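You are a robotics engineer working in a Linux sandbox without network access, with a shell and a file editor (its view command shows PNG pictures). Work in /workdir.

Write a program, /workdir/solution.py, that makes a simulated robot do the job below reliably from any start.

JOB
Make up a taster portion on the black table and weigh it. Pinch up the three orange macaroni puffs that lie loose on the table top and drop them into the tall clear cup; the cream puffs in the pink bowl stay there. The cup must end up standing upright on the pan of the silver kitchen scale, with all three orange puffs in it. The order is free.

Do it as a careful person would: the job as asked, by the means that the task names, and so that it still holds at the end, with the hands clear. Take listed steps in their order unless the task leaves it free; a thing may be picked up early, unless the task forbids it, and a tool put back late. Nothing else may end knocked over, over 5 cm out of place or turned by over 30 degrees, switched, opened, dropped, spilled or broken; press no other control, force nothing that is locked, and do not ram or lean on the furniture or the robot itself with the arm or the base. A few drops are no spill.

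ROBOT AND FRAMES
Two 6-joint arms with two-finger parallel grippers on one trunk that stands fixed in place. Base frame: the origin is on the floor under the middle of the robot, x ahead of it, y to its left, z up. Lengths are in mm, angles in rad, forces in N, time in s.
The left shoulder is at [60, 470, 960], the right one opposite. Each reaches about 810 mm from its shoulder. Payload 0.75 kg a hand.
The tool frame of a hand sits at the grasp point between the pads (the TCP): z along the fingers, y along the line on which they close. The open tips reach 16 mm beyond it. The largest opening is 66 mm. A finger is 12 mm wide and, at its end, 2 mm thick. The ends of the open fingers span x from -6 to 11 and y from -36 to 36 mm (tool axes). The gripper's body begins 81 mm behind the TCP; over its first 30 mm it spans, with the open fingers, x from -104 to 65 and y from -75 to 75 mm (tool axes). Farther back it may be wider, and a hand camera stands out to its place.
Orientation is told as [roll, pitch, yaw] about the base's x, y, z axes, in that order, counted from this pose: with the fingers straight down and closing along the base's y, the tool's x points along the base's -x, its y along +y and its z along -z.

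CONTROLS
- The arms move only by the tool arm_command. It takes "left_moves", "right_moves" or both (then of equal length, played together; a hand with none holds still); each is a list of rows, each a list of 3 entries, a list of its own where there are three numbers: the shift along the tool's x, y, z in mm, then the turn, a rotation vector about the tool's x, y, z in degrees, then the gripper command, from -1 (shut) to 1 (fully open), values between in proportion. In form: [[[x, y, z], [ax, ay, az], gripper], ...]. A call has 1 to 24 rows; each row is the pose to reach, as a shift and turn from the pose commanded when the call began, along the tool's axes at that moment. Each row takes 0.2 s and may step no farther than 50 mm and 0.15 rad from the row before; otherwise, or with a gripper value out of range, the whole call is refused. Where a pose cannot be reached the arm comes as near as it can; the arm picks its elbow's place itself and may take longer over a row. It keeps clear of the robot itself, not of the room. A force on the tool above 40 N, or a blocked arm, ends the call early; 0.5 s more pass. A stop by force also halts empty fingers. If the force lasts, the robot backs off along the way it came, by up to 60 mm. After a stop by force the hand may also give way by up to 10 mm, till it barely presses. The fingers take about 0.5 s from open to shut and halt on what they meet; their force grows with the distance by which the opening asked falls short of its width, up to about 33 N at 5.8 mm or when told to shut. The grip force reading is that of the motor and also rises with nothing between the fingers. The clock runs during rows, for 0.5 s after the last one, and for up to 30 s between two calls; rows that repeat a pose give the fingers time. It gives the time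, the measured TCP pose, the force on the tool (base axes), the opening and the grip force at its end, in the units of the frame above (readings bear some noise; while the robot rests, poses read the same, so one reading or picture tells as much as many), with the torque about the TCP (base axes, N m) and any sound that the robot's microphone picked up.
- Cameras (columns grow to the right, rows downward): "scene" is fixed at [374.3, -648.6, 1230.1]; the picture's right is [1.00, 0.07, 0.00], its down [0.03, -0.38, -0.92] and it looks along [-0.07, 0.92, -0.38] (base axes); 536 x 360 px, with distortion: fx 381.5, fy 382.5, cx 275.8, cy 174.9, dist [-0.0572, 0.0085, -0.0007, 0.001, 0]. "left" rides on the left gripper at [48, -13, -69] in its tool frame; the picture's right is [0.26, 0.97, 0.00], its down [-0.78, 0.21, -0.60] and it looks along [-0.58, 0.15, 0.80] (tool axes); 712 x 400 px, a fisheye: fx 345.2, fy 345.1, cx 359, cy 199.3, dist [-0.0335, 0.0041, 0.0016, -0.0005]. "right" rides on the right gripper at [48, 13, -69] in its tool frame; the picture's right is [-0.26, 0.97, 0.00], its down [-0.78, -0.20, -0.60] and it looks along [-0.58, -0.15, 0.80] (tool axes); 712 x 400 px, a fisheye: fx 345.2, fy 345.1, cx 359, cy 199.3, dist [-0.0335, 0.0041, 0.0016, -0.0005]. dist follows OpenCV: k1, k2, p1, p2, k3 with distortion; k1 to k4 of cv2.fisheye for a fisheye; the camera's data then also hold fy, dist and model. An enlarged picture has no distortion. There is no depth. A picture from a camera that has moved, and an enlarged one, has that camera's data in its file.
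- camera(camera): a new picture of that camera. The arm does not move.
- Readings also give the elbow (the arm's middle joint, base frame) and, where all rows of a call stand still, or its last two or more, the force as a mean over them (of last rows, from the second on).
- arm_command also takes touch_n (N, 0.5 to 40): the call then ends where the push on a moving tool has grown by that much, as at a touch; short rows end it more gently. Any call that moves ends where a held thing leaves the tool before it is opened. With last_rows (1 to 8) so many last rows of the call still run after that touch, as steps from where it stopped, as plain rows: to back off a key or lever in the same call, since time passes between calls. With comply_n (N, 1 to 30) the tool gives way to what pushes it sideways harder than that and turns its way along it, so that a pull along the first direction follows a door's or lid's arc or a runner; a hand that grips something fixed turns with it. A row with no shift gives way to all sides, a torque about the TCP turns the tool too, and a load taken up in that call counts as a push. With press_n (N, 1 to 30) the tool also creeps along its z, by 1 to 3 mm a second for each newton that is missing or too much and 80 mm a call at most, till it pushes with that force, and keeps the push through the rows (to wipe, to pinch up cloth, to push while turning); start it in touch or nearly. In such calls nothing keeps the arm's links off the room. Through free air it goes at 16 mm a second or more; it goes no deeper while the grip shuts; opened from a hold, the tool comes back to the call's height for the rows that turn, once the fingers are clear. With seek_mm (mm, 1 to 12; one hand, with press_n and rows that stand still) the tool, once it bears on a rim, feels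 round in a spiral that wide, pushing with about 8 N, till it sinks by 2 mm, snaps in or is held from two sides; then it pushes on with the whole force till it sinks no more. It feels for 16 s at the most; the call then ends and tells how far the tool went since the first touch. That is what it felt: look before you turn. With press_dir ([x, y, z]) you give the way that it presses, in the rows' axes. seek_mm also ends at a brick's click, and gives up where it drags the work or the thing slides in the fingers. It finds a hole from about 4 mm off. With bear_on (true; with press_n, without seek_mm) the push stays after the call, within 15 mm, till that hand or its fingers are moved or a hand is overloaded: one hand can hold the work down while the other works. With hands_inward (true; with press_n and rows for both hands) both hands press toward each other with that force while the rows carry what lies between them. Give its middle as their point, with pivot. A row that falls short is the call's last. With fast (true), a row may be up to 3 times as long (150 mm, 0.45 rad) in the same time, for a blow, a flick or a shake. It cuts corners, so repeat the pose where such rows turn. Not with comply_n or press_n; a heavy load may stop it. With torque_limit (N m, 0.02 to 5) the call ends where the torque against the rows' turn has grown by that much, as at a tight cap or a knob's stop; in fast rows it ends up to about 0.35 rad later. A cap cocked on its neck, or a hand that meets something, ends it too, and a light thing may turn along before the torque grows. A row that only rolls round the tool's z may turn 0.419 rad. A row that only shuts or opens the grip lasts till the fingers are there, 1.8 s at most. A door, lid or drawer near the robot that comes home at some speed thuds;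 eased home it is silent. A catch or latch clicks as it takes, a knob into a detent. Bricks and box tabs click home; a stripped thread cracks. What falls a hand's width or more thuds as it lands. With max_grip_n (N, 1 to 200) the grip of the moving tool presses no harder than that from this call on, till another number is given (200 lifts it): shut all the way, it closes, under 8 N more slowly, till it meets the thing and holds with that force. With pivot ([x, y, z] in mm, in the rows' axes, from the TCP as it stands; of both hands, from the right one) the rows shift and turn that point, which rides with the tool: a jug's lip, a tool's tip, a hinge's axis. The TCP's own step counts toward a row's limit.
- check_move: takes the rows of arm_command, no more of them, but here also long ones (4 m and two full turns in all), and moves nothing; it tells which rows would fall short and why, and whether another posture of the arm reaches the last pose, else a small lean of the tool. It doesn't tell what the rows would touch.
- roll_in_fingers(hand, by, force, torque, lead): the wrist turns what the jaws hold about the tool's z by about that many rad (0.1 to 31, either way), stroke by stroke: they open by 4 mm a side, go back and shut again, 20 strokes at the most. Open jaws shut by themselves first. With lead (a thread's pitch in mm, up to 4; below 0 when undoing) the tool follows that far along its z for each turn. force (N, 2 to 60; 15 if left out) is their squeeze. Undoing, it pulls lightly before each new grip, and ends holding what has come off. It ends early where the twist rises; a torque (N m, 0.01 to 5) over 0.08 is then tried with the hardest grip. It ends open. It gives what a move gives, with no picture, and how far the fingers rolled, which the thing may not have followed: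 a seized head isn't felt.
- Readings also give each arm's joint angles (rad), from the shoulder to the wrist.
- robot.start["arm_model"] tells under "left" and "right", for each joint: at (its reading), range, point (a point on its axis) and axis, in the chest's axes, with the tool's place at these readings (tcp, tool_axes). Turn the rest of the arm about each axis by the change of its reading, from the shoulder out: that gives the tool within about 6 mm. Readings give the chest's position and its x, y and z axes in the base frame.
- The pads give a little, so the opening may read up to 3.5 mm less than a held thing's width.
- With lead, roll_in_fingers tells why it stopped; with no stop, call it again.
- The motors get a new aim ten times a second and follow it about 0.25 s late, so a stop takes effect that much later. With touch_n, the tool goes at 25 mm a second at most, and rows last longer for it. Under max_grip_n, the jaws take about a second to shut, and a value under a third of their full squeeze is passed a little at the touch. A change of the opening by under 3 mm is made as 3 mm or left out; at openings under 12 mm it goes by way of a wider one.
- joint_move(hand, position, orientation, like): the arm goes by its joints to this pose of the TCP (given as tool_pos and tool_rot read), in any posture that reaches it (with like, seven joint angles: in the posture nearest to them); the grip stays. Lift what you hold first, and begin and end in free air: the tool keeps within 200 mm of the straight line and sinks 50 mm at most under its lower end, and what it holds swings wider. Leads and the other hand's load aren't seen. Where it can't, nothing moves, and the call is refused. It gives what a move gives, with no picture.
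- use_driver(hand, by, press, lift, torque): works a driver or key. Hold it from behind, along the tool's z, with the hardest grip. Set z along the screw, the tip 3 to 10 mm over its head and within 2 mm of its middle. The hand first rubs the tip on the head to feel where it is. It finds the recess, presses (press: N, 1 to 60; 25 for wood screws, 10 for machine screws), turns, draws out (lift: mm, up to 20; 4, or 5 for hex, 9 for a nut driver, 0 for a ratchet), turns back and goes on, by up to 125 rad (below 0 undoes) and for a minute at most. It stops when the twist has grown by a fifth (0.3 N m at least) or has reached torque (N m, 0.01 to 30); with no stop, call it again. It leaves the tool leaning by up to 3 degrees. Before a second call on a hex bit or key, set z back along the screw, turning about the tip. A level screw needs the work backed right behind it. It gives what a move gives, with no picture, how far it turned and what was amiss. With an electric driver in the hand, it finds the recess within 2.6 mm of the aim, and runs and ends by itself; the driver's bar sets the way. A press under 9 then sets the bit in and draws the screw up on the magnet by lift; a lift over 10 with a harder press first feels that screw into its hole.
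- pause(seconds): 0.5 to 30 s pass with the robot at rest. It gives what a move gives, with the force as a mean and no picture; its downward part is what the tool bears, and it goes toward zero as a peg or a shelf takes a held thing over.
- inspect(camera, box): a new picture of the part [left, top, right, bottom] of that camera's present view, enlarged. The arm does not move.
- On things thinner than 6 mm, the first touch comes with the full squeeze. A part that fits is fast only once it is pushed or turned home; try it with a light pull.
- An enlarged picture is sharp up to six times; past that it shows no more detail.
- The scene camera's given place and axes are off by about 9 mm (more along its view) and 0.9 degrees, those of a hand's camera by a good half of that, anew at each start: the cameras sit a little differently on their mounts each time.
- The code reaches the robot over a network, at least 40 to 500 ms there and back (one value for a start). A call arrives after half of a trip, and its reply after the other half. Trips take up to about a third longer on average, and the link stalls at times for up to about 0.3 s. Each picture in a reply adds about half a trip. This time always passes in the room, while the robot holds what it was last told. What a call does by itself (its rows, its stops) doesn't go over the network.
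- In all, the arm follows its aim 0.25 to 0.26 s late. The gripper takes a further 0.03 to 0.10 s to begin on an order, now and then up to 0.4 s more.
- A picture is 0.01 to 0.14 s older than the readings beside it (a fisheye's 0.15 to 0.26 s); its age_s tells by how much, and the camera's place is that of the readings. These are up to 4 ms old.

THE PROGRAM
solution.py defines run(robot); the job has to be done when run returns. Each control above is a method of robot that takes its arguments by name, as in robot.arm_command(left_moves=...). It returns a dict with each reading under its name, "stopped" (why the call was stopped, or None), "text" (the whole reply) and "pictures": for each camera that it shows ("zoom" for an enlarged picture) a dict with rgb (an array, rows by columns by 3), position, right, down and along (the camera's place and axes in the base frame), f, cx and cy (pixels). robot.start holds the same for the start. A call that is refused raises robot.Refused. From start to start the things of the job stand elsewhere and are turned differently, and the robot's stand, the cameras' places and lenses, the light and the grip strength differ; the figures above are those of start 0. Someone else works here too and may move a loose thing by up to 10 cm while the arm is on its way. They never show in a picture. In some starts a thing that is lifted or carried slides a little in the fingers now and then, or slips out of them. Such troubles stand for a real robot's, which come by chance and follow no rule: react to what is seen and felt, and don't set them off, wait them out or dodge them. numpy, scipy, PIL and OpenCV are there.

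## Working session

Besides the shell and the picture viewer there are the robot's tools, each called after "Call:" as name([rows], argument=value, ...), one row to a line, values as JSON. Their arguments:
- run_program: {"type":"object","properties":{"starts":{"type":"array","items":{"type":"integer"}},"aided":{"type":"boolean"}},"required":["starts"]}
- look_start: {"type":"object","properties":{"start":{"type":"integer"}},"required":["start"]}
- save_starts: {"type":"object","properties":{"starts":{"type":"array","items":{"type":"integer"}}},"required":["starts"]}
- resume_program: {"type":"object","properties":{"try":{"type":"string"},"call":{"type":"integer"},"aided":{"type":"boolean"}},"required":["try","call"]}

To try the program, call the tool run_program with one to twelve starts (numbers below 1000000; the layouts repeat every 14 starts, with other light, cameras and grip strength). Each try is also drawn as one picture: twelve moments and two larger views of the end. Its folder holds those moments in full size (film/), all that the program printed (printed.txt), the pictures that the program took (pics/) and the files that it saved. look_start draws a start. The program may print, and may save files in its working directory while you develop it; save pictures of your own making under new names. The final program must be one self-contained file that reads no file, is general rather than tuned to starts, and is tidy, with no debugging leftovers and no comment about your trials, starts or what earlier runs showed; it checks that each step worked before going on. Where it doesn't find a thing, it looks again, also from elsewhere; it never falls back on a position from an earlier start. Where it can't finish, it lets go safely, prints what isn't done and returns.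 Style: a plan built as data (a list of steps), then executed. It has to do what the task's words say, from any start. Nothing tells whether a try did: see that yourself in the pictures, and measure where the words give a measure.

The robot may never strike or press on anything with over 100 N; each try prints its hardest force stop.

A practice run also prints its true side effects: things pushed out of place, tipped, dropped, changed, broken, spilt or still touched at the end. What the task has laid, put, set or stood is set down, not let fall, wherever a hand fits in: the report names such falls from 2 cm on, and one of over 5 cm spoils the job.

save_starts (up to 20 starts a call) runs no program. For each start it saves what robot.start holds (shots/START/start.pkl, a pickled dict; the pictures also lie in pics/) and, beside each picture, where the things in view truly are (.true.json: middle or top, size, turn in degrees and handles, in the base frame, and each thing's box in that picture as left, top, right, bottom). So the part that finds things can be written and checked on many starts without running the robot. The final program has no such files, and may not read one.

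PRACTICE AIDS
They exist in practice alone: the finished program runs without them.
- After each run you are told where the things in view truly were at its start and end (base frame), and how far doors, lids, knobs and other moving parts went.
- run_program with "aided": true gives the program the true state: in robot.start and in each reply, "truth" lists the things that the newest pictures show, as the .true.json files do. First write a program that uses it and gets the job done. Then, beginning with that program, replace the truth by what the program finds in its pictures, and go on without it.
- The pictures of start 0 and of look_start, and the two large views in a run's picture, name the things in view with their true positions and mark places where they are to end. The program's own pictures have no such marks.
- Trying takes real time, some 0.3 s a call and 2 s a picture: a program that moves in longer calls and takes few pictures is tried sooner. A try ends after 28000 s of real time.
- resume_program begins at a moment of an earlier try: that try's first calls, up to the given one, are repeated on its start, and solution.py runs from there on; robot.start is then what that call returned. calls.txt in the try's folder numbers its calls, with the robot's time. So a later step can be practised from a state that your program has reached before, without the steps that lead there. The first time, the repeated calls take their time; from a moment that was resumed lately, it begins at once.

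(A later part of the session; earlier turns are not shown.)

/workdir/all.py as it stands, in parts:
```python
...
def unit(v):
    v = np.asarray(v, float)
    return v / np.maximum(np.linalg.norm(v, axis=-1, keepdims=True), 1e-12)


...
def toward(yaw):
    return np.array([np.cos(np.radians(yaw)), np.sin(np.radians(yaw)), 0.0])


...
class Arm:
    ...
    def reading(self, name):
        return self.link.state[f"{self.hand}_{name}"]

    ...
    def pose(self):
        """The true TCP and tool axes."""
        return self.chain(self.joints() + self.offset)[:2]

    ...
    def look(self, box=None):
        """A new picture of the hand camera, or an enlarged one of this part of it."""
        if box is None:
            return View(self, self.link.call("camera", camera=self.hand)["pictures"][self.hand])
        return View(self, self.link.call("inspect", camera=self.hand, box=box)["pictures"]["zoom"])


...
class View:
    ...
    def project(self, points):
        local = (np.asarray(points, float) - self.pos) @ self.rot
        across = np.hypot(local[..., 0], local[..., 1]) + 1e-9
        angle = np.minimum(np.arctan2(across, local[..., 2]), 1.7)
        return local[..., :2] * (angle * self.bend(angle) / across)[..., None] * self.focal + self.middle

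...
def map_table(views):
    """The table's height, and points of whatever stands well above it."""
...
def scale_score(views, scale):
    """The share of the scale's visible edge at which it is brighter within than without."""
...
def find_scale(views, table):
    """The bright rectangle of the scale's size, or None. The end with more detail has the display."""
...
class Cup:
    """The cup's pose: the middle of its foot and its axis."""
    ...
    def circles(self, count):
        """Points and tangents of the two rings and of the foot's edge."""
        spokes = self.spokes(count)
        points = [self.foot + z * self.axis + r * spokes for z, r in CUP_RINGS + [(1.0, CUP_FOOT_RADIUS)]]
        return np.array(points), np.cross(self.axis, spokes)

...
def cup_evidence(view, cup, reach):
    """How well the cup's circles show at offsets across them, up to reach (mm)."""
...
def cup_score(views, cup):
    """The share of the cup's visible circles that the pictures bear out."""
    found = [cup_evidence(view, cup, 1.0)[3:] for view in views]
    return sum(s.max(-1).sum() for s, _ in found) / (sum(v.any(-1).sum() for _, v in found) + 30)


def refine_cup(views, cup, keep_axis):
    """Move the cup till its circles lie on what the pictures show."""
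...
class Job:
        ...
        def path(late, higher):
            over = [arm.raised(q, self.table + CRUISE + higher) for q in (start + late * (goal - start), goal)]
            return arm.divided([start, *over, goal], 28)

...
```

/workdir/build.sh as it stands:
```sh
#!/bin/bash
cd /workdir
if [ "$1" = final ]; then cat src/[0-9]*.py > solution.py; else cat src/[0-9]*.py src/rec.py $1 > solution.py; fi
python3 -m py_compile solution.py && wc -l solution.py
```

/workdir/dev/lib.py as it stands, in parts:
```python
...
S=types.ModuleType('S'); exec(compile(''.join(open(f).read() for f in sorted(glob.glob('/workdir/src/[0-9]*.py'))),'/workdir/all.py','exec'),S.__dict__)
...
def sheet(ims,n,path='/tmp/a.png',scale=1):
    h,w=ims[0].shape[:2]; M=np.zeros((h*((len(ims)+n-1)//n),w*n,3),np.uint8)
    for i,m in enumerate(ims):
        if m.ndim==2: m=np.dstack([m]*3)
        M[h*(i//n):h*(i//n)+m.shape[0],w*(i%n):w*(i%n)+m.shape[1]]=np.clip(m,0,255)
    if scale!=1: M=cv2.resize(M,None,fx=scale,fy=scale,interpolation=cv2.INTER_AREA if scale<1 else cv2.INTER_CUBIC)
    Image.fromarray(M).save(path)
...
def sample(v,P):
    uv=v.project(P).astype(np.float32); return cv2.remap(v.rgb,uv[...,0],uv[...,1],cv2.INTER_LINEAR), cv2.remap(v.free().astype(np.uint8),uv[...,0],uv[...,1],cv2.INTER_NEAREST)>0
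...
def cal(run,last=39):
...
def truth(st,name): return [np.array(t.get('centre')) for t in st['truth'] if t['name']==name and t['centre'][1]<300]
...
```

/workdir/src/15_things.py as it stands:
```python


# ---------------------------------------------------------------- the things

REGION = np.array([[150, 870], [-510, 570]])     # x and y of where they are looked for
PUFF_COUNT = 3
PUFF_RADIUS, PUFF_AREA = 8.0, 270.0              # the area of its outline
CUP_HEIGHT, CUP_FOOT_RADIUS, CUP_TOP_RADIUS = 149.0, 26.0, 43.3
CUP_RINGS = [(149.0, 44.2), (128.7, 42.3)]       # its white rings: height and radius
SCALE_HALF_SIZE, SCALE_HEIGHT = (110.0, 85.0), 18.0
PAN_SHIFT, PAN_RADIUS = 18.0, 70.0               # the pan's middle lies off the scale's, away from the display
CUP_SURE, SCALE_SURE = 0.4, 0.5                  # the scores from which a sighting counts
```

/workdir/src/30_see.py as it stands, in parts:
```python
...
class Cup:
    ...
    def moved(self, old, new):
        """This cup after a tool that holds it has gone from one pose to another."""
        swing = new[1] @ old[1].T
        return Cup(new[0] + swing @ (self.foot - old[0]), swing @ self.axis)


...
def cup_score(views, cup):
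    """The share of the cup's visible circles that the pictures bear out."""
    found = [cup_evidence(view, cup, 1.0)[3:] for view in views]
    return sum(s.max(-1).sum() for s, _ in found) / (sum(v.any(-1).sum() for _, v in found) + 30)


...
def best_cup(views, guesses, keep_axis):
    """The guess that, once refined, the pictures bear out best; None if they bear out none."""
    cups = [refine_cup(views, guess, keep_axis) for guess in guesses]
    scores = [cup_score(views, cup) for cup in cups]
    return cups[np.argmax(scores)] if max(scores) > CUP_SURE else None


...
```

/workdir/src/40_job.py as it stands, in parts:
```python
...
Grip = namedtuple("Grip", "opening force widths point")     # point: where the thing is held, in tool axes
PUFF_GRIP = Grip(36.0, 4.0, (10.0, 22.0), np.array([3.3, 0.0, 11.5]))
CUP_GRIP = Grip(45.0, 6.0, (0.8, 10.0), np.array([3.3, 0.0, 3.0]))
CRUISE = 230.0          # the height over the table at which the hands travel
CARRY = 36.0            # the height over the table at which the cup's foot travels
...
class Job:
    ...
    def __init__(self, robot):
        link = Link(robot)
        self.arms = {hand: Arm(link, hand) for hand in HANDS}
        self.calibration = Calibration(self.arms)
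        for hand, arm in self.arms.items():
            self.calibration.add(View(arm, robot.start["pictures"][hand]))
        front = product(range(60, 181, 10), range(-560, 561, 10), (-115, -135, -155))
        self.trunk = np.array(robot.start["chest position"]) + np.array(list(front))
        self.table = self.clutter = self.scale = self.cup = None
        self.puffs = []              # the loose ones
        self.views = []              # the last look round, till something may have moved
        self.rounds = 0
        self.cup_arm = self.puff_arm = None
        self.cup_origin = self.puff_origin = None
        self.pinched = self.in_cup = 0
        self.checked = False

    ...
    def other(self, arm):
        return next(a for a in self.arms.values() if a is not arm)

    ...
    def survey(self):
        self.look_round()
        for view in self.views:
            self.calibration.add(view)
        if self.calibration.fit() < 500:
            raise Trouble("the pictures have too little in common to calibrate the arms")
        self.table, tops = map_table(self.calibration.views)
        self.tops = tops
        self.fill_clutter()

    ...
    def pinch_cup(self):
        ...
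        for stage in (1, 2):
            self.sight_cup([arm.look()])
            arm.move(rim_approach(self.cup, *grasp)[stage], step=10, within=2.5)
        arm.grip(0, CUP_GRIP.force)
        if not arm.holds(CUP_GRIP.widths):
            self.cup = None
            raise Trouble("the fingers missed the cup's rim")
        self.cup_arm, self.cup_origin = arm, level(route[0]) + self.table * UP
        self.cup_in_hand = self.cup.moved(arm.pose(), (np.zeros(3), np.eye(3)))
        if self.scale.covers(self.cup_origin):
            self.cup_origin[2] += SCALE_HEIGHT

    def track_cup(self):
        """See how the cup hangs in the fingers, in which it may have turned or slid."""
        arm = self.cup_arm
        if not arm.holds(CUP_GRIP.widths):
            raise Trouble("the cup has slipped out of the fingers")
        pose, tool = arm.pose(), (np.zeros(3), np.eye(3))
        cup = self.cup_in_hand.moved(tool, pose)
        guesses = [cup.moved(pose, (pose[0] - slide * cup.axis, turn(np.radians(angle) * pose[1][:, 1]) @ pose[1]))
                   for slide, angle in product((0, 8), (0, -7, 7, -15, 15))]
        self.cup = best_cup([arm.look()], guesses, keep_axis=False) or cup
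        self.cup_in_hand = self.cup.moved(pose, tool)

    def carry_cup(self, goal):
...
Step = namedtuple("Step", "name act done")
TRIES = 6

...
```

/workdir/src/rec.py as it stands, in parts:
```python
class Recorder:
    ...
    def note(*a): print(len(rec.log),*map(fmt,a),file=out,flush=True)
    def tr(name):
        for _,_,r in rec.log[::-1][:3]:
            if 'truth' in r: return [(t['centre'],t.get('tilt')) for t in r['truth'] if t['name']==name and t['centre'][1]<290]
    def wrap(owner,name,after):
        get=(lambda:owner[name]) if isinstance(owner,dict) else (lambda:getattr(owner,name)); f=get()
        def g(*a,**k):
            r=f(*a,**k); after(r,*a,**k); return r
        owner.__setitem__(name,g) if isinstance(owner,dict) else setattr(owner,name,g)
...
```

```bash
cd /workdir && cat src/20_calib.py src/rec.py dev/lib.py; cat dev/d6.py; ls runs; cat runs/008_start3/notes.txt | head -150
```

```text
# ---------------------------------------------------------------- calibration

def features(view):
    """Rays (camera axes) and descriptors of the picture's SIFT features."""
    grey = 255 * (view.rgb.mean(2) / 255) ** 0.6
    grey = cv2.resize(grey, None, fx=1.5, fy=1.5, interpolation=cv2.INTER_CUBIC)
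    free = cv2.resize(view.free(3.0).astype(np.uint8), grey.shape[::-1], interpolation=cv2.INTER_NEAREST)
    sift = cv2.SIFT_create(2500, contrastThreshold=0.01, enable_precise_upscale=True)
    keys, words = sift.detectAndCompute(np.clip(grey, 0, 255).astype(np.uint8), free)
    if len(keys) < 2:
        return np.zeros((0, 3)), np.zeros((0, 128), np.float32)
    pixels = (np.array([key.pt for key in keys]) + 0.5) / 1.5 - 0.5
    return view.local_rays(pixels), np.sqrt(words / (words.sum(1, keepdims=True) + 1e-6))


def epipolar_miss(rays_a, rays_b, baseline):
    """The angle by which pairs of rays fail to meet."""
    na, nb = np.cross(baseline, rays_a), np.cross(baseline, rays_b)
    return (na * rays_b).sum(-1) / np.sqrt((na ** 2).sum(-1) + (nb ** 2).sum(-1) + 1e-9)


class Calibration:
    """Finds both arms' joint offsets and camera mounts from features shared by their pictures."""

    SPREAD = np.tile(np.r_[np.radians([1.5, 1.5, 1.5, 3, 3, 3]), 5, 4, 8, np.radians([0.35] * 3)], 2)
    WOBBLE = np.r_[0.4, 0.4, 0.4, np.radians([0.08] * 3)]

    def __init__(self, arms):
        self.arms, self.views, self.features, self.matches = arms, [], [], []
        self.fitted = False

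    def add(self, view):
        rays, words = features(view)
        for i, (other, (other_rays, other_words)) in enumerate(zip(self.views, self.features)):
            baseline = view.pos - other.pos
            if np.linalg.norm(baseline) < 25 or min(len(rays), len(other_rays)) < 20:
                continue
            likeness = words @ other_words.T
            best = likeness.argmax(1)
            distance = np.sqrt(np.maximum(2 - 2 * np.partition(likeness, -2, axis=1)[:, -2:], 0))
            a, b = other_rays[best] @ other.rot.T, rays @ view.rot.T
            good = ((distance[:, 1] < 0.8 * distance[:, 0]) & (likeness.argmax(0)[best] == np.arange(len(best)))
                    & (np.abs(epipolar_miss(a, b, unit(baseline))) < (0.02 if self.fitted else 0.16))
                    & (np.linalg.norm(other_rays[best] - rays, axis=1) > 0.01))
            if good.sum() >= 10:
                self.matches.append((i, len(self.views), best[good], np.flatnonzero(good)))
        self.views.append(view)
        self.features.append((rays, words))

    def poses(self, values):
        by_hand = dict(zip(HANDS, values.reshape(2, 2, 6)))
        placed = [view.placed(*by_hand[view.arm.hand]) for view in self.views]
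        return np.array([p for p, _ in placed]), np.array([r for _, r in placed])

    def fit(self):
        """Adjust the arms' calibration; gives the number of feature pairs that agree with it."""
        if not self.matches:
            return 0
        first = np.concatenate([np.full(len(a), i) for i, _, a, _ in self.matches])
        second = np.concatenate([np.full(len(b), j) for _, j, _, b in self.matches])
        rays_a = np.concatenate([self.features[i][0][a] for i, _, a, _ in self.matches])
        rays_b = np.concatenate([self.features[j][0][b] for _, j, _, b in self.matches])
        count = len(self.views)
        values = np.concatenate([np.r_[self.arms[h].offset, self.arms[h].mount] for h in HANDS])
        wobble = np.zeros((count, 6))
        prior = np.r_[self.SPREAD, np.tile(self.WOBBLE, count)] ** -2.0
        widths = [2, 1, 0.7, 0.7] if self.fitted else [30, 20, 12, 8, 5, 3, 2, 1.5, 1, 0.7, 0.7, 0.7, 0.7]
        for stage, width in enumerate(np.array(widths) / 345):
            pos, rot = self.poses(values)
            effect = np.zeros((count, 6, len(prior)))
            for k, nudge in enumerate(np.diag(self.SPREAD * 1e-3)):
                p, r = self.poses(values + nudge)
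                effect[:, :, k] = np.c_[p - pos, turn_vector(r @ rot.transpose(0, 2, 1))] / nudge[k]
            if width < 2.5 / 345:
                effect[:, :, 24:] = np.eye(6 * count).reshape(count, 6, -1)
            pos, rot = pos + wobble[:, :3], Rotation.from_rotvec(wobble[:, 3:]).as_matrix() @ rot
            a, b = np.einsum("nij,nj->ni", rot[first], rays_a), np.einsum("nij,nj->ni", rot[second], rays_b)
            baseline = pos[second] - pos[first]
            along = unit(baseline)
            miss = epipolar_miss(a, b, along)
            size = np.sqrt((np.cross(along, a) ** 2).sum(1) + (np.cross(along, b) ** 2).sum(1) + 1e-9)[:, None]
            normal = np.cross(a, b)
            by_shift = (normal - along * (normal * along).sum(1, keepdims=True)) / size
            by_shift /= np.linalg.norm(baseline, axis=1, keepdims=True)
            slopes = np.c_[-by_shift, np.cross(a, np.cross(b, along)) / size,
                           by_shift, np.cross(b, np.cross(along, a)) / size]
            weight = 1 / (1 + (miss / width) ** 2) ** 2 / (1.5 * width) ** 2
            columns = np.c_[6 * first[:, None] + np.arange(6), 6 * second[:, None] + np.arange(6)]
            jac = sparse.csr_matrix((slopes.ravel(), columns.ravel(), 12 * np.arange(len(miss) + 1)),
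                                    shape=(len(miss), 6 * count))
            effect = effect.reshape(6 * count, -1)
            hessian = effect.T @ (jac.T @ jac.multiply(weight[:, None])).toarray() @ effect + np.diag(prior)
            gradient = effect.T @ (jac.T @ (weight * miss)) + prior * np.r_[values, wobble.ravel()]
            step = np.linalg.solve(hessian, -gradient)
            values, wobble = values + step[:24], wobble + step[24:].reshape(count, 6)
        for hand, (offset, mount) in zip(HANDS, values.reshape(2, 2, 6)):
            self.arms[hand].offset, self.arms[hand].mount = offset, mount
        for view in self.views:
            view.update()
        self.fitted = True
        return int((np.abs(miss) < 1 / 345).sum())


class Recorder:
    def __init__(self, robot):
        self._r=robot; self.start=robot.start; self.Refused=robot.Refused; self.log=[]
    def __getattr__(self,name):
        def f(**kw):
            r=getattr(self._r,name)(**kw); self.log.append((name,kw,r)); return r
        return f
    def save(self):
        import pickle; pickle.dump((self.start,self.log),open('log.pkl','wb'))
_run=run
def run(robot):
    import pickle,time
    rec=Recorder(robot); out=open('notes.txt','w'); G=globals(); J=[]
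    def fmt(x):
        if isinstance(x,Cup): return f'Cup({np.round(x.foot,1)} t{x.tilt:.1f})'
        if isinstance(x,Arm): return x.hand
        if isinstance(x,(np.ndarray,float)): return str(np.round(x,2 if np.abs(x).max()<10 else 1)) if np.size(x)<7 else 'R'
        if isinstance(x,(tuple,list)): return '('+' '.join(map(fmt,x))+')'
        return str(x)
    def note(*a): print(len(rec.log),*map(fmt,a),file=out,flush=True)
    def tr(name):
        for _,_,r in rec.log[::-1][:3]:
            if 'truth' in r: return [(t['centre'],t.get('tilt')) for t in r['truth'] if t['name']==name and t['centre'][1]<290]
    def wrap(owner,name,after):
        get=(lambda:owner[name]) if isinstance(owner,dict) else (lambda:getattr(owner,name)); f=get()
        def g(*a,**k):
            r=f(*a,**k); after(r,*a,**k); return r
        owner.__setitem__(name,g) if isinstance(owner,dict) else setattr(owner,name,g)
    _att=G['attempt']
    def att(name,act):
        note('==',name,J[0].arms['left'].link.state['clock']); ok=_att(name,act)
        if not ok: note('!! FAILED',name,[r['stopped'] for _,_,r in rec.log[-2:]])
        return ok
    G['attempt']=att
    wrap(Job,'__init__',lambda r,j,_:J.append(j))
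    def fitted(r,c):
        note('cal',r); pickle.dump({h:(a.offset,a.mount) for h,a in c.arms.items()},open('cal.pkl','wb'))
    wrap(Calibration,'fit',fitted)
    wrap(G,'map_table',lambda r,v:note('table',r[0],len(r[1])))
    wrap(G,'scale_score',lambda r,v,s:note('scale',s.middle,s.yaw,float(r)))
    wrap(G,'best_cup',lambda r,v,g,keep_axis:note('cup',r,float(cup_score(v,r or refine_cup(v,g[0],keep_axis))),tr('clear cup') or ''))
    wrap(G,'find_puffs',lambda r,*a:note('puffs',r))
    wrap(G,'puff_near',lambda r,v,p:note('near',r,None if r is None else r-p))
    wrap(G,'puffs_in',lambda r,v,c:note('count',r))
    wrap(Arm,'grip',lambda r,a,*k:note('grip',a,k,r,a.reading('gripper_force'),a.pose()[0],a.joints()))
    try: _run(rec)
    finally: rec.save()
import pickle,sys,glob,time,types,numpy as np,cv2
from PIL import Image
np.set_printoptions(precision=2,suppress=True,linewidth=220)
S=types.ModuleType('S'); exec(compile(''.join(open(f).read() for f in sorted(glob.glob('/workdir/src/[0-9]*.py'))),'/workdir/all.py','exec'),S.__dict__)
open('/workdir/all.py','w').write(''.join(open(f).read() for f in sorted(glob.glob('/workdir/src/[0-9]*.py'))))
def load(run):
    st,log=pickle.load(open(f'/workdir/runs/{run}/log.pkl','rb'))
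    link=S.Link(types.SimpleNamespace(start=st)); arms={h:S.Arm(link,h) for h in S.HANDS}
    views=[S.View(arms[h],st['pictures'][h]) for h in S.HANDS]
    for v in views: v.truth=st.get('truth'); v.call=0
    for n,(name,kw,r) in enumerate(log):
        link.state.update(r)
        if name=='camera' and kw['camera'] in arms:
            views.append(S.View(arms[kw['camera']],r['pictures'][kw['camera']])); views[-1].truth=r.get('truth'); views[-1].call=n+1
    return st,log,arms,views
def sheet(ims,n,path='/tmp/a.png',scale=1):
    h,w=ims[0].shape[:2]; M=np.zeros((h*((len(ims)+n-1)//n),w*n,3),np.uint8)
    for i,m in enumerate(ims):
        if m.ndim==2: m=np.dstack([m]*3)
        M[h*(i//n):h*(i//n)+m.shape[0],w*(i%n):w*(i%n)+m.shape[1]]=np.clip(m,0,255)
    if scale!=1: M=cv2.resize(M,None,fx=scale,fy=scale,interpolation=cv2.INTER_AREA if scale<1 else cv2.INTER_CUBIC)
    Image.fromarray(M).save(path)
def calibrated(run,zmin=950):
    st,log,arms,views=load(run); C=S.Calibration(arms)
    for v in views:
        if v.tcp[2]>zmin: C.add(v)
    C.fit()
    for v in views: v.update()
    return st,log,arms,views,C
def sample(v,P):
    uv=v.project(P).astype(np.float32); return cv2.remap(v.rgb,uv[...,0],uv[...,1],cv2.INTER_LINEAR), cv2.remap(v.free().astype(np.uint8),uv[...,0],uv[...,1],cv2.INTER_NEAREST)>0
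import os
def cal(run,last=39):
    st,log,arms,views=load(run); f=f'/workdir/runs/{run}/cal.pkl'
    if not os.path.exists(f):
        C=S.Calibration(arms)
        for v in views:
            if v.call<last: C.add(v)
        C.fit(); pickle.dump({h:(a.offset,a.mount) for h,a in arms.items()},open(f,'wb'))
    for h,(o,m) in pickle.load(open(f,'rb')).items(): arms[h].offset,arms[h].mount=o,m
    for v in views: v.update()
    return st,log,arms,views
def truth(st,name): return [np.array(t.get('centre')) for t in st['truth'] if t['name']==name and t['centre'][1]<300]
def topmap(P,zlo=700,zhi=980,res=2):
    im=np.zeros((900//res,1100//res,3),np.uint8); P=P[np.argsort(P[:,2])]
    r=((950-P[:,0])/res).astype(int); c=((600-P[:,1])/res).astype(int); ok=(r>=0)&(r<im.shape[0])&(c>=0)&(c<im.shape[1])
    col=cv2.applyColorMap(np.clip((P[:,2]-zlo)/(zhi-zlo)*255,0,255).astype(np.uint8)[:,None],cv2.COLORMAP_TURBO)[:,0,::-1]
    im[r[ok],c[ok]]=col[ok]
    for x in range(100,950,100): cv2.putText(im,str(x),(0,(950-x)//res+4),0,0.35,(255,255,255))
    for y in range(-400,600,100): cv2.putText(im,str(y),((600-y)//res-10,im.shape[0]-3),0,0.35,(255,255,255))
    return im
from lib import *
ims=[]
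for run in ('007_start8','007_start2','007_start12','007_start0','006_start2','006_start6','006_start8','006_start12'):
    st,log,arms,views=cal(run); V=[v for v in views if v.call<39 and v.tcp[2]>950]; t=[time.time()]
    table,cl=S.map_table(V); t.append(time.time())
    sc=S.find_scale(V,table); t.append(time.time())
    cup=S.find_cup(V,table); t.append(time.time())
    P=S.find_puffs(V,table,sc); t.append(time.time())
    print(run,len(V),round(table,1),len(cl),'scale',sc.middle-truth(st,'kitchen scale')[0],sc.yaw,round(S.scale_score(V,sc),2),'cup',cup.foot+[0,0,75]-truth(st,'clear cup')[0],round(S.cup_score(V,cup),2),np.diff(t))
    T=np.array(truth(st,'macaroni puff')); print('    ',[p-T[np.argmin(np.linalg.norm(T-p,axis=1))] for p in P])
    if run[:3]=='007':
        for v in views:
            if v.call>66 and v.arm.hand=='right' and v.tcp[2]<830 and v.opening>30:
                T=np.array([t['centre'] for t in v.truth if t['name']=='macaroni puff']); p=min(P,key=lambda p:np.linalg.norm(p[:2]-v.tcp[:2]))
                q=S.puff_near(v,p); print('       ',v.call,round(v.tcp[2]),q if q is None else (q-p)[:2],end='')
        print()
    ims.append(topmap(cl[~cup.encloses(cl,14)]))
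sheet(ims,4,scale=0.7)
002_start11
003_start7
004_start7
005_start22
005_start33
005_start7
006_start12
006_start2
006_start6
006_start8
007_start0
007_start12
007_start2
007_start8
008_start1
008_start3
0 == look over the table 0.0
37 cal 4144
37 table 725.1 13661
37 == find the scale 66.9
37 scale [381.  132.  743.1] 90 0.86
37 == find the cup 66.9
37 cup Cup([575.8  92.9 726.5] t0.0) 0.8 (((575.0 89.0 795.0) 0))
37 == pinch the cup's rim 66.9
40 cup Cup([576.   94.2 726.6] t0.0) 0.72 (((575.0 89.0 795.0) 0))
44 cup Cup([576.4  86.7 731.9] t0.0) 0.44 (((647.0 140.0 795.0) 0))
48 grip left (0 6.0) 0.6 0.1 [546.8  55.1 872.1] [ 0.72  0.78  1.1  -0.07  0.72 -0.02]
48 !! FAILED pinch the cup's rim (None None)
48 == back off 98.9
50 grip left (30) 30.6 0.0 [547.   54.9 872.3] [ 0.72  0.78  1.1  -0.07  0.73 -0.02]
52 == find the cup 107.3
88 cup Cup([647.9 144.  727. ] t0.0) 0.74 (((647.0 140.0 795.0) 0))
88 == pinch the cup's rim 184.6
90 cup Cup([648.1 145.  726.8] t0.0) 0.71 (((647.0 140.0 795.0) 0))
92 cup Cup([648.  145.3 726.6] t0.0) 0.69 (((647.0 140.0 795.0) 0))
96 grip left (0 6.0) 5.1 5.8 [628.9 109.7 872.2] [ 0.6   0.85  1.02 -0.21  0.62  0.21]
96 == stand the cup on the pan 200.7
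97 cup Cup([646.  148.  725.4] t1.4) 0.43 (((648.0 140.0 796.0) 0))
99 cup Cup([644.3 154.2 735.6] t3.8) 0.5 (((648.0 141.0 807.0) 1))
101 cup Cup([649.1 138.8 759.9] t3.5) 0.46 (((647.0 137.0 829.0) 3))
103 cup Cup([580.  156.5 755.6] t2.9) 0.56 (((581.0 144.0 827.0) 1))
105 cup Cup([515.7 143.8 761.1] t2.5) 0.6 (((513.0 141.0 831.0) 2))
107 cup Cup([448.8 150.  759.2] t0.6) 0.63 (((447.0 145.0 829.0) 0))
110 scale [381.  132.  743.1] 90 0.88
111 cup Cup([380.8 151.2 759.4] t0.1) 0.64 (((380.0 147.0 830.0) 1))
113 cup Cup([381.8 149.8 749.4] t0.2) 0.66 (((381.0 146.0 820.0) 1))
116 grip left (30) 30.0 0.0 [361.8 113.6 887.6] [ 1.02  0.26  2.01 -0.85  0.48  1.21]
118 cup Cup([380.1 149.2 743.4] t0.0) 0.73 (((380.0 146.0 813.0) 0))
118 == find puff 1 222.1
118 puffs ([ 447.1 -119.7  733.7] [ 372.1 -104.9  733.5] [363.5  -6.3 733.3])
118 == pinch up puff 1 222.1
121 near [ 371.8 -104.9  733.5] [-0.3  -0.03  0.  ]
123 near [ 371.9 -104.7  733.5] [0.14 0.15 0.  ]
126 grip right (0 4.0) 14.7 4.3 [ 370.3 -104.7  742.9] [ 0.88  0.69  1.69 -0.04  0.61  0.02]
127 == drop puff 1 into the cup 238.7
128 cup Cup([380.2 149.3 744.6] t0.0) 0.68 (((380.0 146.0 813.0) 0))
131 cup Cup([379.7 148.8 742.9] t0.0) 0.72 (((380.0 146.0 813.0) 0))
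134 grip right (30) 29.7 0.2 [376.5 143.1 912.6] [ 1.1   0.82  1.01 -0.05  0.56  0.03]
136 cup Cup([380.3 149.4 744.6] t0.0) 0.64 (((380.0 146.0 813.0) 0))
137 count 1
137 == pinch up puff 2 248.7
139 near [ 447.1 -119.4  733.7] [0.  0.3 0. ]
141 near [ 447.1 -119.4  733.7] [0. 0. 0.]
144 grip right (0 4.0) 14.4 4.3 [ 447.6 -118.2  746.2] [ 0.75  0.73  1.65 -0.05  0.43  0.03]
145 == drop puff 2 into the cup 262.8
146 cup Cup([380.2 149.5 744.7] t0.0) 0.66 (((380.0 146.0 813.0) 0))
149 cup Cup([379.6 148.9 743. ] t0.0) 0.71 (((380.0 146.0 813.0) 0))
152 grip right (30) 30.3 0.1 [377.4 142.9 914.4] [ 1.1   0.82  1.   -0.06  0.57  0.03]
154 cup Cup([380.2 149.5 744.7] t0.0) 0.65 (((380.0 146.0 813.0) 0))
155 count 2
155 == pinch up puff 3 273.5
157 near [362.5  -6.3 733.3] [-1.06  0.    0.  ]
159 near [363.   -6.3 733.3] [0.56 0.   0.  ]
162 grip right (0 4.0) 14.1 3.3 [363.   -5.9 745.2] [ 1.    0.81  1.49 -0.06  0.51  0.04]
163 == drop puff 3 into the cup 286.5
164 cup Cup([380.1 149.5 744.8] t0.0) 0.67 (((380.0 146.0 813.0) 0))
167 cup Cup([379.6 148.7 742.7] t0.0) 0.72 (((380.0 146.0 813.0) 0))
170 grip right (30) 30.0 0.1 [378.1 142.5 914.1] [ 1.1   0.81  1.01 -0.06  0.56  0.04]
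172 cup Cup([380.4 149.1 744.4] t0.0) 0.65 (((380.0 146.0 813.0) 0))
173 count 3
173 == withdraw and check the result 296.3
176 scale [381.  132.  743.1] 90 0.91
176 cup Cup([381.5 147.7 742.3] t0.0) 0.6 (((380.0 146.0 813.0) 0))
177 cup Cup([380.2 149.3 744.6] t0.0) 0.68 (((380.0 146.0 813.0) 0))
178 count 3
```

```bash
cd /workdir/dev && cat > d9.py <<'EOF'
from lib import *
st,log,arms,views=cal('008_start3')
ims=[]
for call,foot in ((40,[576,94.2,726.6]),(44,[576.4,86.7,731.9]),(97,[646,148,725.4]),(99,[644.3,154.2,735.6])):
    v=[v for v in views if v.call==call][0]
    im=v.rgb.copy()
    for p in v.project(S.Cup(foot).circles(36)[0].reshape(-1,3)): cv2.circle(im,tuple(int(x) for x in p),1,(0,255,0),-1)
    ims.append(im)
    print([t for t in v.truth if t['name']=='clear cup'])
sheet(ims,2)
EOF
python3 d9.py; cat d2.py
```

```text
[{'name': 'clear cup', 'centre': [575.0, 89.0, 795.0], 'size': [87.0, 85.0, 150.0], 'yaw': -3.0, 'tilt': 0, 'foot_top_z': [720.0, 870.0]}]
[{'name': 'clear cup', 'centre': [647.0, 140.0, 795.0], 'size': [87.0, 85.0, 150.0], 'yaw': -8.0, 'tilt': 0, 'foot_top_z': [720.0, 870.0]}]
[{'name': 'clear cup', 'centre': [648.0, 140.0, 796.0], 'size': [87.0, 85.0, 150.0], 'yaw': -9.0, 'tilt': 0, 'foot_top_z': [720.0, 871.0]}]
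[{'name': 'clear cup', 'centre': [648.0, 141.0, 807.0], 'size': [87.0, 85.0, 150.0], 'yaw': -8.0, 'tilt': 1, 'foot_top_z': [731.0, 882.0]}]
from lib import *
for run in ('007_start8','007_start2','007_start12','007_start0'):
    st,log,arms,views=load(run); C=S.Calibration(arms)
    for v in views:
        if v.call<39: C.add(v)
    C.fit()
    for v in views: v.update()
    pickle.dump({h:(a.offset,a.mount) for h,a in arms.items()},open(f'/workdir/runs/{run}/cal.pkl','wb'))
    vs={v.call:v for v in views}
    tr=lambda v:[t for t in v.truth if t['name']=='clear cup']
    cup=S.refine_cup([vs[44]],S.Cup(np.array(tr(vs[44])[0]['centre'])-[0,0,75]),True)
    v0=vs[47]; local=(v0.tool.T@(cup.foot-v0.tcp), v0.tool.T@cup.axis)
    for c in (47,50,53,56,59,62,64):
        v=vs[c]; cup=S.Cup(v.tcp+v.tool@local[0],v.tool@local[1])
        if c==64: cup=last
        s0=S.cup_score([v],cup); cup=S.refine_cup([v],cup,False); last=cup
        t=tr(v)
        print(run,c,round(s0,2),round(S.cup_score([v],cup),2),cup.foot+75*cup.axis,round(cup.tilt,1),cup.axis,t and (t[0]['centre'],t[0]['tilt']))
        local=(v.tool.T@(cup.foot-v.tcp), v.tool.T@cup.axis)
st,log,arms,views=load('007_start8')
vs={v.call:v for v in views}
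sheet([vs[c].rgb for c in (85,87,89,93,95,96,114,117)],2,scale=0.9)
```

View /tmp/a.png

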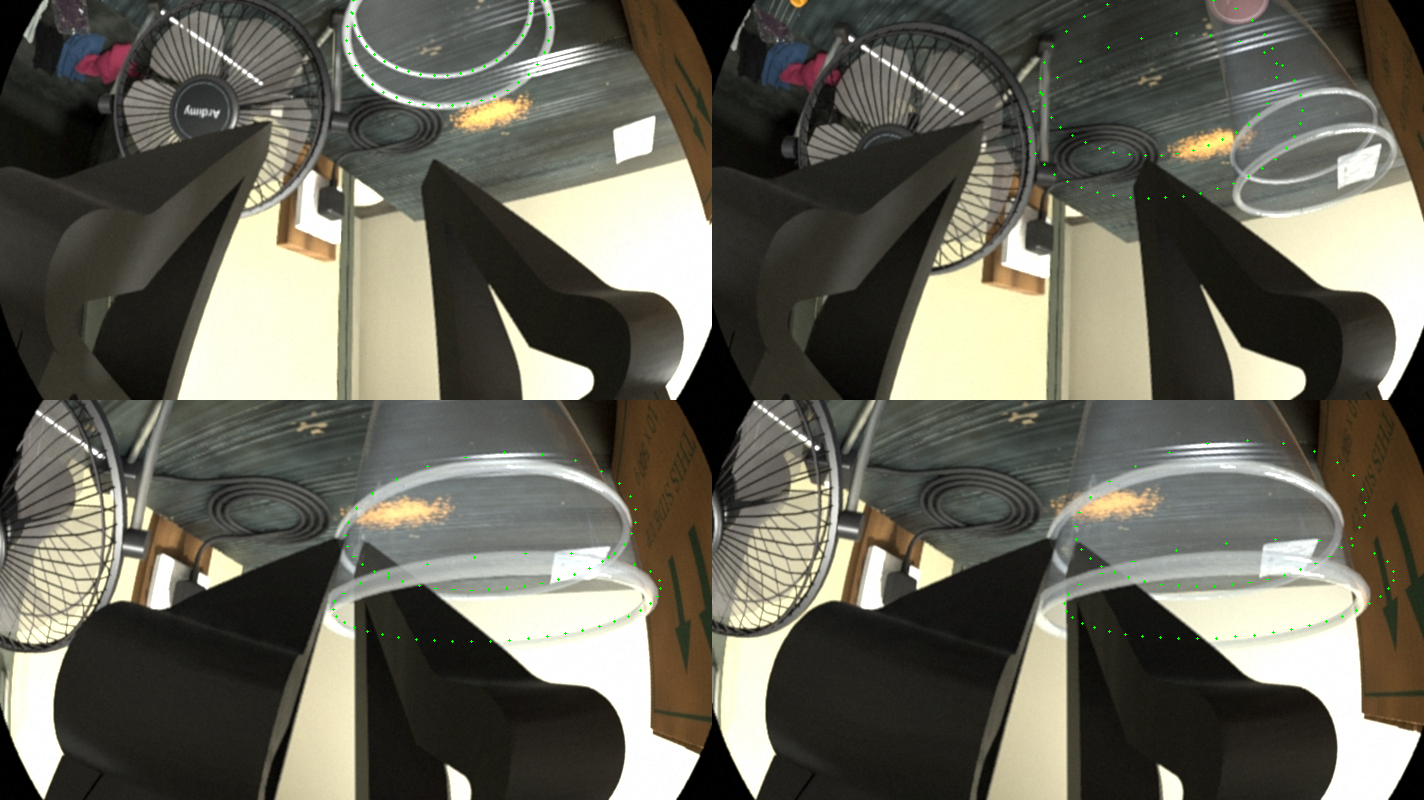

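```bash
cd /workdir/dev && cat > d10.py <<'EOF'
from lib import *
import itertools
rng=np.random.default_rng(0)
def evidence(view,cup,reach,n=72,sub=3,span=1.0):
    points,tangents=cup.circles(n*sub)
    across=S.unit(np.cross(points-view.pos,tangents))
    across*=np.sign((across*(points-points.mean(1,keepdims=True))).sum(-1,keepdims=True))
    gap=6
    offsets=0.5*np.arange(-round(2*reach)-gap,round(2*reach)+gap+1)
    bright,pink,_,free=view.sample(points[:,:,None]+across[:,:,None]*offsets[:,None])
    from scipy import ndimage
    w=int(sub*span)|1
    bright,pink=[ndimage.uniform_filter1d(a,w,axis=1,mode='wrap')[:,::sub] for a in (bright,pink)]
    free=ndimage.minimum_filter1d(free,w,axis=1,mode='wrap')[:,::sub]
    seen=free[...,:-2*gap]&free[...,2*gap:]
    inner,middle,outer=bright[:2,:,:-2*gap],bright[:2,:,gap:-gap],bright[:2,:,2*gap:]
    ridge=np.maximum(middle-np.maximum(inner,outer),0.7*(np.minimum(inner,outer)-middle))
    edge=pink[2:,:,gap-3:-gap-3]-pink[2:,:,gap+3:3-gap]
    strength=np.tanh(np.maximum(np.concatenate([ridge/0.15,edge/0.04]),0))
    return offsets[gap:-gap],strength*seen,seen
def scores(v,cup):
    out=[S.cup_score([v],cup)]
    for span in (1,2):
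        o,s,seen=evidence(v,cup,1.0,span=span)
        out.append(s.max(-1).sum()/(seen.any(-1).sum()+30))
    # dominance
    o,s,seen=evidence(v,cup,6.0,span=2)
    c=np.abs(o)<=1
    hit=s[...,c].max(-1); ch=0.5*(s[...,(o<=-3.5)&(o>=-5.5)].max(-1)+s[...,(o>=3.5)&(o<=5.5)].max(-1))
    N=seen[...,c].any(-1)
    out.append(((hit-ch)*N).sum()/(N.sum()+30))
    o,s,seen=evidence(v,cup,0.5,span=2)
    out.append(s.mean(-1).sum()/(seen.any(-1).sum()+30))
    return out
pos,neg=[],[]
for run in ('008_start1','008_start3','007_start8','007_start2','007_start12','007_start0'):
    st,log,arms,views=cal(run); V=[v for v in views if v.call<39 and v.tcp[2]>950]
    dz=S.map_table(V)[0]-720
    for v in views:
        t=[t for t in (v.truth or []) if t['name']=='clear cup']
        if v.call<39 or not t or v.opening<8 or t[0]['tilt']>0: continue
        foot=np.array(t[0]['centre'])+[0,0,dz-75]
        if np.linalg.norm(v.pos-foot)>480 or v.tcp[2]<foot[2]+150: continue
        nud=[0*S.UP]+[8*S.toward(y) for y in range(0,360,90)]
        def best(f):
            cs=[S.refine_cup([v],S.Cup(f+n),True) for n in nud]
            return max(cs,key=lambda c:S.cup_score([v],c))
        c=best(foot)
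        nseen=S.cup_evidence(v,c,1.0)[4].any(-1).sum()
        if nseen<60: continue
        pos.append(scores(v,c)+[nseen,v.call]+list(c.foot-foot))
        if rng.random()<0.5:
          for k in range(2):
            c=best(foot+rng.uniform(25,100)*S.toward(rng.uniform(0,360)))
            if np.linalg.norm(c.foot-foot)>12: neg.append(scores(v,c)+[c.foot[2]-foot[2]])
    if run=='008_start3':
        v=[v for v in views if v.call==44][0]; print('FP',np.array(scores(v,S.Cup([576.4,86.7,731.9]))))
pos,neg=np.array(pos),np.array(neg)
print(len(pos),len(neg))
print(pos[np.argsort(pos[:,0])[:8]])
print(np.percentile(pos,[0,5,50],axis=0)); print(np.percentile(neg,[50,95,100],axis=0))
EOF
time python3 d10.py
```

```text
FP [0.44 0.37 0.32 0.12 0.19]
91 84
[[  0.22   0.22   0.22   0.12   0.19  72.   101.    17.28  -2.19   2.67]
 [  0.22   0.22   0.22   0.12   0.2   72.    97.    17.09  -1.71   3.18]
 [  0.46   0.45   0.46   0.38   0.42 118.    67.     1.2    2.48   0.15]
 [  0.47   0.47   0.46   0.36   0.41 142.   117.     1.08   1.8    0.01]
 [  0.49   0.49   0.49   0.39   0.46  99.    67.    -2.53   1.24   0.49]
 [  0.5    0.5    0.48   0.35   0.42  66.    80.    -3.22   3.85   0.14]
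 [  0.52   0.52   0.53   0.43   0.49 172.    67.    -2.61   4.07  -0.13]
 [  0.54   0.53   0.53   0.36   0.46 158.   121.    -0.34   3.78  -1.49]]
[[  0.22   0.22   0.22   0.12   0.19  66.    40.    -3.75  -5.81  -1.79]
 [  0.5    0.5    0.49   0.37   0.44  83.    42.    -3.26  -2.17  -1.45]
 [  0.68   0.69   0.69   0.46   0.63 216.    92.    -0.9    2.32   0.72]]
[[0.17 0.16 0.14 0.04 0.09 0.31]
 [0.34 0.32 0.27 0.13 0.2  5.52]
 [0.49 0.48 0.48 0.22 0.28 7.07]]
real	0m37.260s
user	0m35.902s
sys	0m1.331s
```

```bash
cd /workdir/dev && python3 - <<'EOF'
s=open('d10.py').read()
a=s.index('def scores'); b=s.index('pos,neg=[],[]')
s=s[:a]+'''def scores(v,cup):
    out=[S.cup_score([v],cup)]
    for sub,span in ((1,1),(3,1),(3,2)):
      for lo,hi in ((3.5,5.5),(2.5,4.5)):
        o,s,seen=evidence(v,cup,6.0,sub=sub,span=span)
        c=np.abs(o)<=1
        hit=s[...,c].max(-1); ch=0.5*(s[...,(o<=-lo)&(o>=-hi)].max(-1)+s[...,(o>=lo)&(o<=hi)].max(-1))
        N=seen[...,c].any(-1)
        out.append(((hit-ch)*N).sum()/(N.sum()+30))
    return out
'''+s[b:]
s=s.replace("if nseen<60: continue","if nseen<60: continue\n        if S.cup_score([v],c)<0.3: print(run,v.call); IM.append(v.rgb)").replace("pos,neg=[],[]","pos,neg,IM=[],[],[]").replace("rng.random()<0.5","True")+"\nsheet(IM,2)"
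open('d10.py','w').write(s)
EOF
time python3 d10.py
```

```text
FP [0.44 0.13 0.11 0.13 0.12 0.12 0.12]
007_start2 97
007_start2 101
91 182
[[  0.22   0.12   0.08   0.12   0.08   0.12   0.08  72.   101.    17.28  -2.19   2.67]
 [  0.22   0.12   0.08   0.12   0.08   0.12   0.08  72.    97.    17.09  -1.71   3.18]
 [  0.46   0.37   0.38   0.37   0.38   0.38   0.39 118.    67.     1.2    2.48   0.15]
 [  0.47   0.36   0.34   0.36   0.34   0.36   0.35 142.   117.     1.08   1.8    0.01]
 [  0.49   0.36   0.36   0.37   0.37   0.39   0.39  99.    67.    -2.53   1.24   0.49]
 [  0.5    0.31   0.31   0.34   0.34   0.35   0.34  66.    80.    -3.22   3.85   0.14]
 [  0.52   0.41   0.41   0.41   0.41   0.43   0.43 172.    67.    -2.61   4.07  -0.13]
 [  0.54   0.35   0.33   0.35   0.32   0.36   0.34 158.   121.    -0.34   3.78  -1.49]]
[[  0.22   0.12   0.08   0.12   0.08   0.12   0.08  66.    40.    -3.75  -5.81  -1.79]
 [  0.5    0.35   0.33   0.35   0.33   0.37   0.34  83.    42.    -3.26  -2.17  -1.45]
 [  0.68   0.43   0.42   0.45   0.43   0.46   0.45 216.    92.    -0.9    2.32   0.72]]
[[0.18 0.05 0.04 0.05 0.04 0.05 0.04 0.24]
 [0.37 0.13 0.11 0.13 0.11 0.14 0.13 5.87]
 [0.46 0.18 0.17 0.19 0.17 0.22 0.2  8.18]]
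real	0m41.776s
user	0m39.784s
sys	0m1.361s
```

View /tmp/a.png

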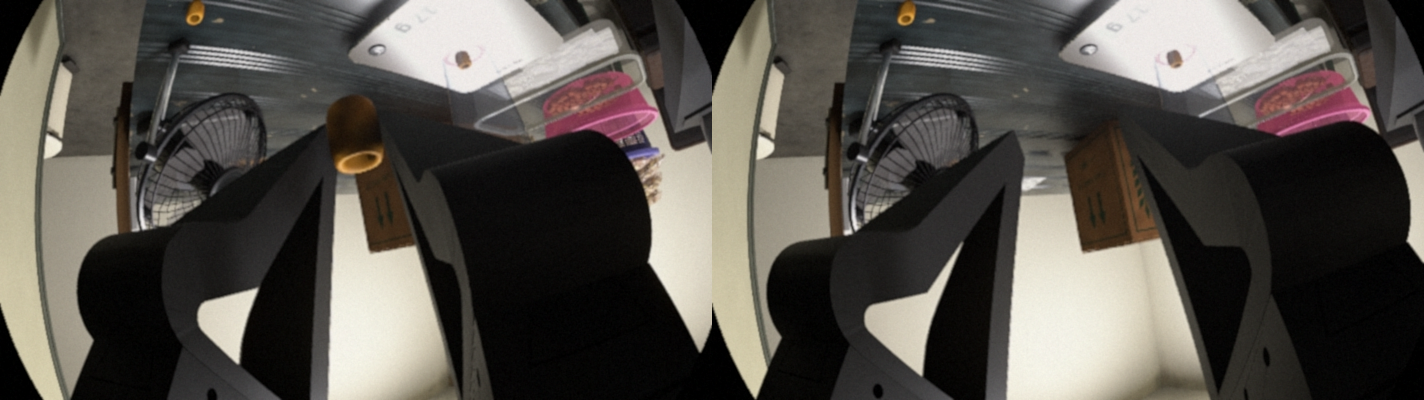

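```bash
cd /workdir && python3 - <<'EOF'
import re
def sub(f,a,b):
    s=open(f).read(); assert s.count(a)==1,(f,a,s.count(a)); open(f,'w').write(s.replace(a,b))
sub('src/15_things.py','CUP_SURE, SCALE_SURE = 0.4, 0.5                  #','CUP_SURE, SCALE_SURE = 0.24, 0.5                 #')
sub('src/30_see.py','''    """The share of the cup's visible circles that the pictures bear out."""
    found = [cup_evidence(view, cup, 1.0)[3:] for view in views]
    return sum(s.max(-1).sum() for s, _ in found) / (sum(v.any(-1).sum() for _, v in found) + 30)
''','''    """The share of the cup's visible circles that the pictures bear out, less what shows just beside them."""
    borne, total = 0.0, 30
    for view in views:
        _, _, offsets, strength, seen = cup_evidence(view, cup, 5.5)
        inside, on, outside = (strength[..., np.abs(offsets - at) <= 1].max(-1) for at in (-4.5, 0, 4.5))
        seen = seen[..., np.abs(offsets) <= 1].any(-1)
        borne, total = borne + (on - (inside + outside) / 2)[seen].sum(), total + seen.sum()
    return borne / total
''')
f='src/40_job.py'
sub(f,'CUP_GRIP = Grip(45.0, 6.0, (0.8, 10.0)','CUP_GRIP = Grip(45.0, 6.0, (1.2, 10.0)')
sub(f,'''        self.table = self.clutter = self.scale = self.cup = None
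''','''        self.table = self.scale = self.cup = None
        self.tops = self.clutter = None      # points seen well above the table, and the columns below them
''')
sub(f,'''        self.cup_origin = self.puff_origin = None
''','''        self.cup_origin = self.puff_origin = None
        self.cup_in_hand = None      # in tool axes
''')
sub(f,'''        self.table, tops = map_table(self.calibration.views)
        self.tops = tops
''','''        self.table, self.tops = map_table(self.calibration.views)
''')
sub(f,'''        pose, tool = arm.pose(), (np.zeros(3), np.eye(3))
        cup = self.cup_in_hand.moved(tool, pose)
''','''        pose, views = arm.pose(), [arm.look(), self.other(arm).look()]
        cup = self.cup_in_hand.moved(TOOL, pose)
''')
sub(f,'''        self.cup = best_cup([arm.look()], guesses, keep_axis=False) or cup
        self.cup_in_hand = self.cup.moved(pose, tool)
''','''        seen = best_cup(views, guesses, keep_axis=False)
        self.cup = seen if seen is not None and cup_score(views, seen) > cup_score(views, cup) + 0.03 else cup
        self.cup_in_hand = self.cup.moved(pose, TOOL)
''')
sub(f,'self.cup.moved(arm.pose(), (np.zeros(3), np.eye(3)))','self.cup.moved(arm.pose(), TOOL)')
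sub(f,'''CRUISE = 230.0 ''','''TOOL = np.zeros(3), np.eye(3)      # the tool's pose in its own axes
CRUISE = 230.0 ''')
sub(f,'TRIES = 6','TRIES = 8')
sub('src/rec.py',"tr('clear cup') or ''))","tr('clear cup') or '',len(v)))\n    wrap(Job,'track_cup',lambda r,j:note('track',j.cup,j.cup_arm.reading('grip_width'),j.cup_arm.reading('gripper_force')))")
EOF
./build.sh && cd dev && python3 d6.py 2>&1 | grep start
```

```text
1426 solution.py
007_start8 18 718.4 11178 scale [-2.   -4.    7.39] 90 0.82 cup [-1.71 -1.24 -1.09] 0.48 [4.38 0.63 1.09 0.29]
007_start2 18 721.5 19568 scale [-5.    1.   10.47] 90 0.89 cup [-3.79  5.5   1.32] 0.51 [4.14 0.66 1.09 0.28]
007_start12 18 721.1 9017 scale [ 1.   -3.   10.09] 90 0.85 cup [ 0.99 -3.72  2.02] 0.41 [4.53 0.61 0.99 0.31]
007_start0 18 721.3 13638 scale [-2.   -1.   10.33] 90 0.86 cup [-1.14  2.77  1.03] 0.51 [4.11 0.59 0.96 0.32]
006_start2 11 722.4 11361 scale [-2.    4.   11.39] 90 0.93 cup [-3.57  6.07  3.22] 0.52 [1.66 0.57 0.65 0.18]
```

```bash
cd /workdir/dev && python3 d6.py 2>&1 | tail -8
```

```text
     [array([-0.22,  4.75,  2.85]), array([-0.29,  3.63,  2.61]), array([-0.64,  3.34,  2.51])]
Traceback (most recent call last):
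  File "/workdir/dev/d6.py", line 8, in <module>
    P=S.find_puffs(V,table,sc); t.append(time.time())
  File "/workdir/all.py", line 791, in find_puffs
    for (ray, distance), floor in product(orange_spots(view), (table, scale.middle[2])):
                                                                      ^^^^^^^^^^^^
AttributeError: 'NoneType' object has no attribute 'middle'
```

```bash
cd /workdir/dev && cat > /tmp/t.py <<'EOF'
import sys; sys.path.insert(0,'/workdir/dev')
from lib import *
for run in ('006_start6','006_start8','006_start12'):
    st,log,arms,views=cal(run); V=[v for v in views if v.call<39 and v.tcp[2]>950]
    table,cl=S.map_table(V); print(run,[v.arm.hand[0] for v in V],table,truth(st,'kitchen scale'),{h:np.degrees(a.offset) for h,a in arms.items()})
    sc=S.find_scale(V,table); print(sc and (sc.middle,sc.yaw,S.scale_score(V,sc)))
EOF
python3 /tmp/t.py
```

```text
006_start6 ['l', 'r', 'l', 'l', 'l', 'l', 'l', 'l', 'l', 'l'] 734.3385680433265 [array([380.,  80., 729.])] {'left': array([ 0.71,  0.14,  0.19, -1.96, -1.31,  3.25]), 'right': array([-0.09,  0.29, -0.33,  0.07, -0.05,  0.72])}
None
006_start8 ['l', 'r', 'l', 'l', 'l', 'l', 'l', 'l', 'l', 'l', 'r', 'r'] 718.2051642295318 [array([380., 130., 729.])] {'left': array([-1.09,  0.05,  0.34,  2.99, -0.35,  0.27]), 'right': array([ 0.3 ,  0.13,  0.25, -0.61, -0.69, -1.78])}
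(array([378.  , 129.  , 736.21]), 90, np.float64(0.8608802917952484))
006_start12 ['l', 'r', 'l', 'l', 'l', 'l', 'l', 'l', 'l', 'l'] 721.8084455161437 [array([380., 180., 729.])] {'left': array([ 0.91, -0.01, -0.28, -1.89, -0.76, -1.05]), 'right': array([-1.34, -0.55,  0.4 ,  2.9 ,  0.16,  3.49])}
(array([384.  , 177.  , 739.81]), 90, np.float64(0.9060756262511122))
```

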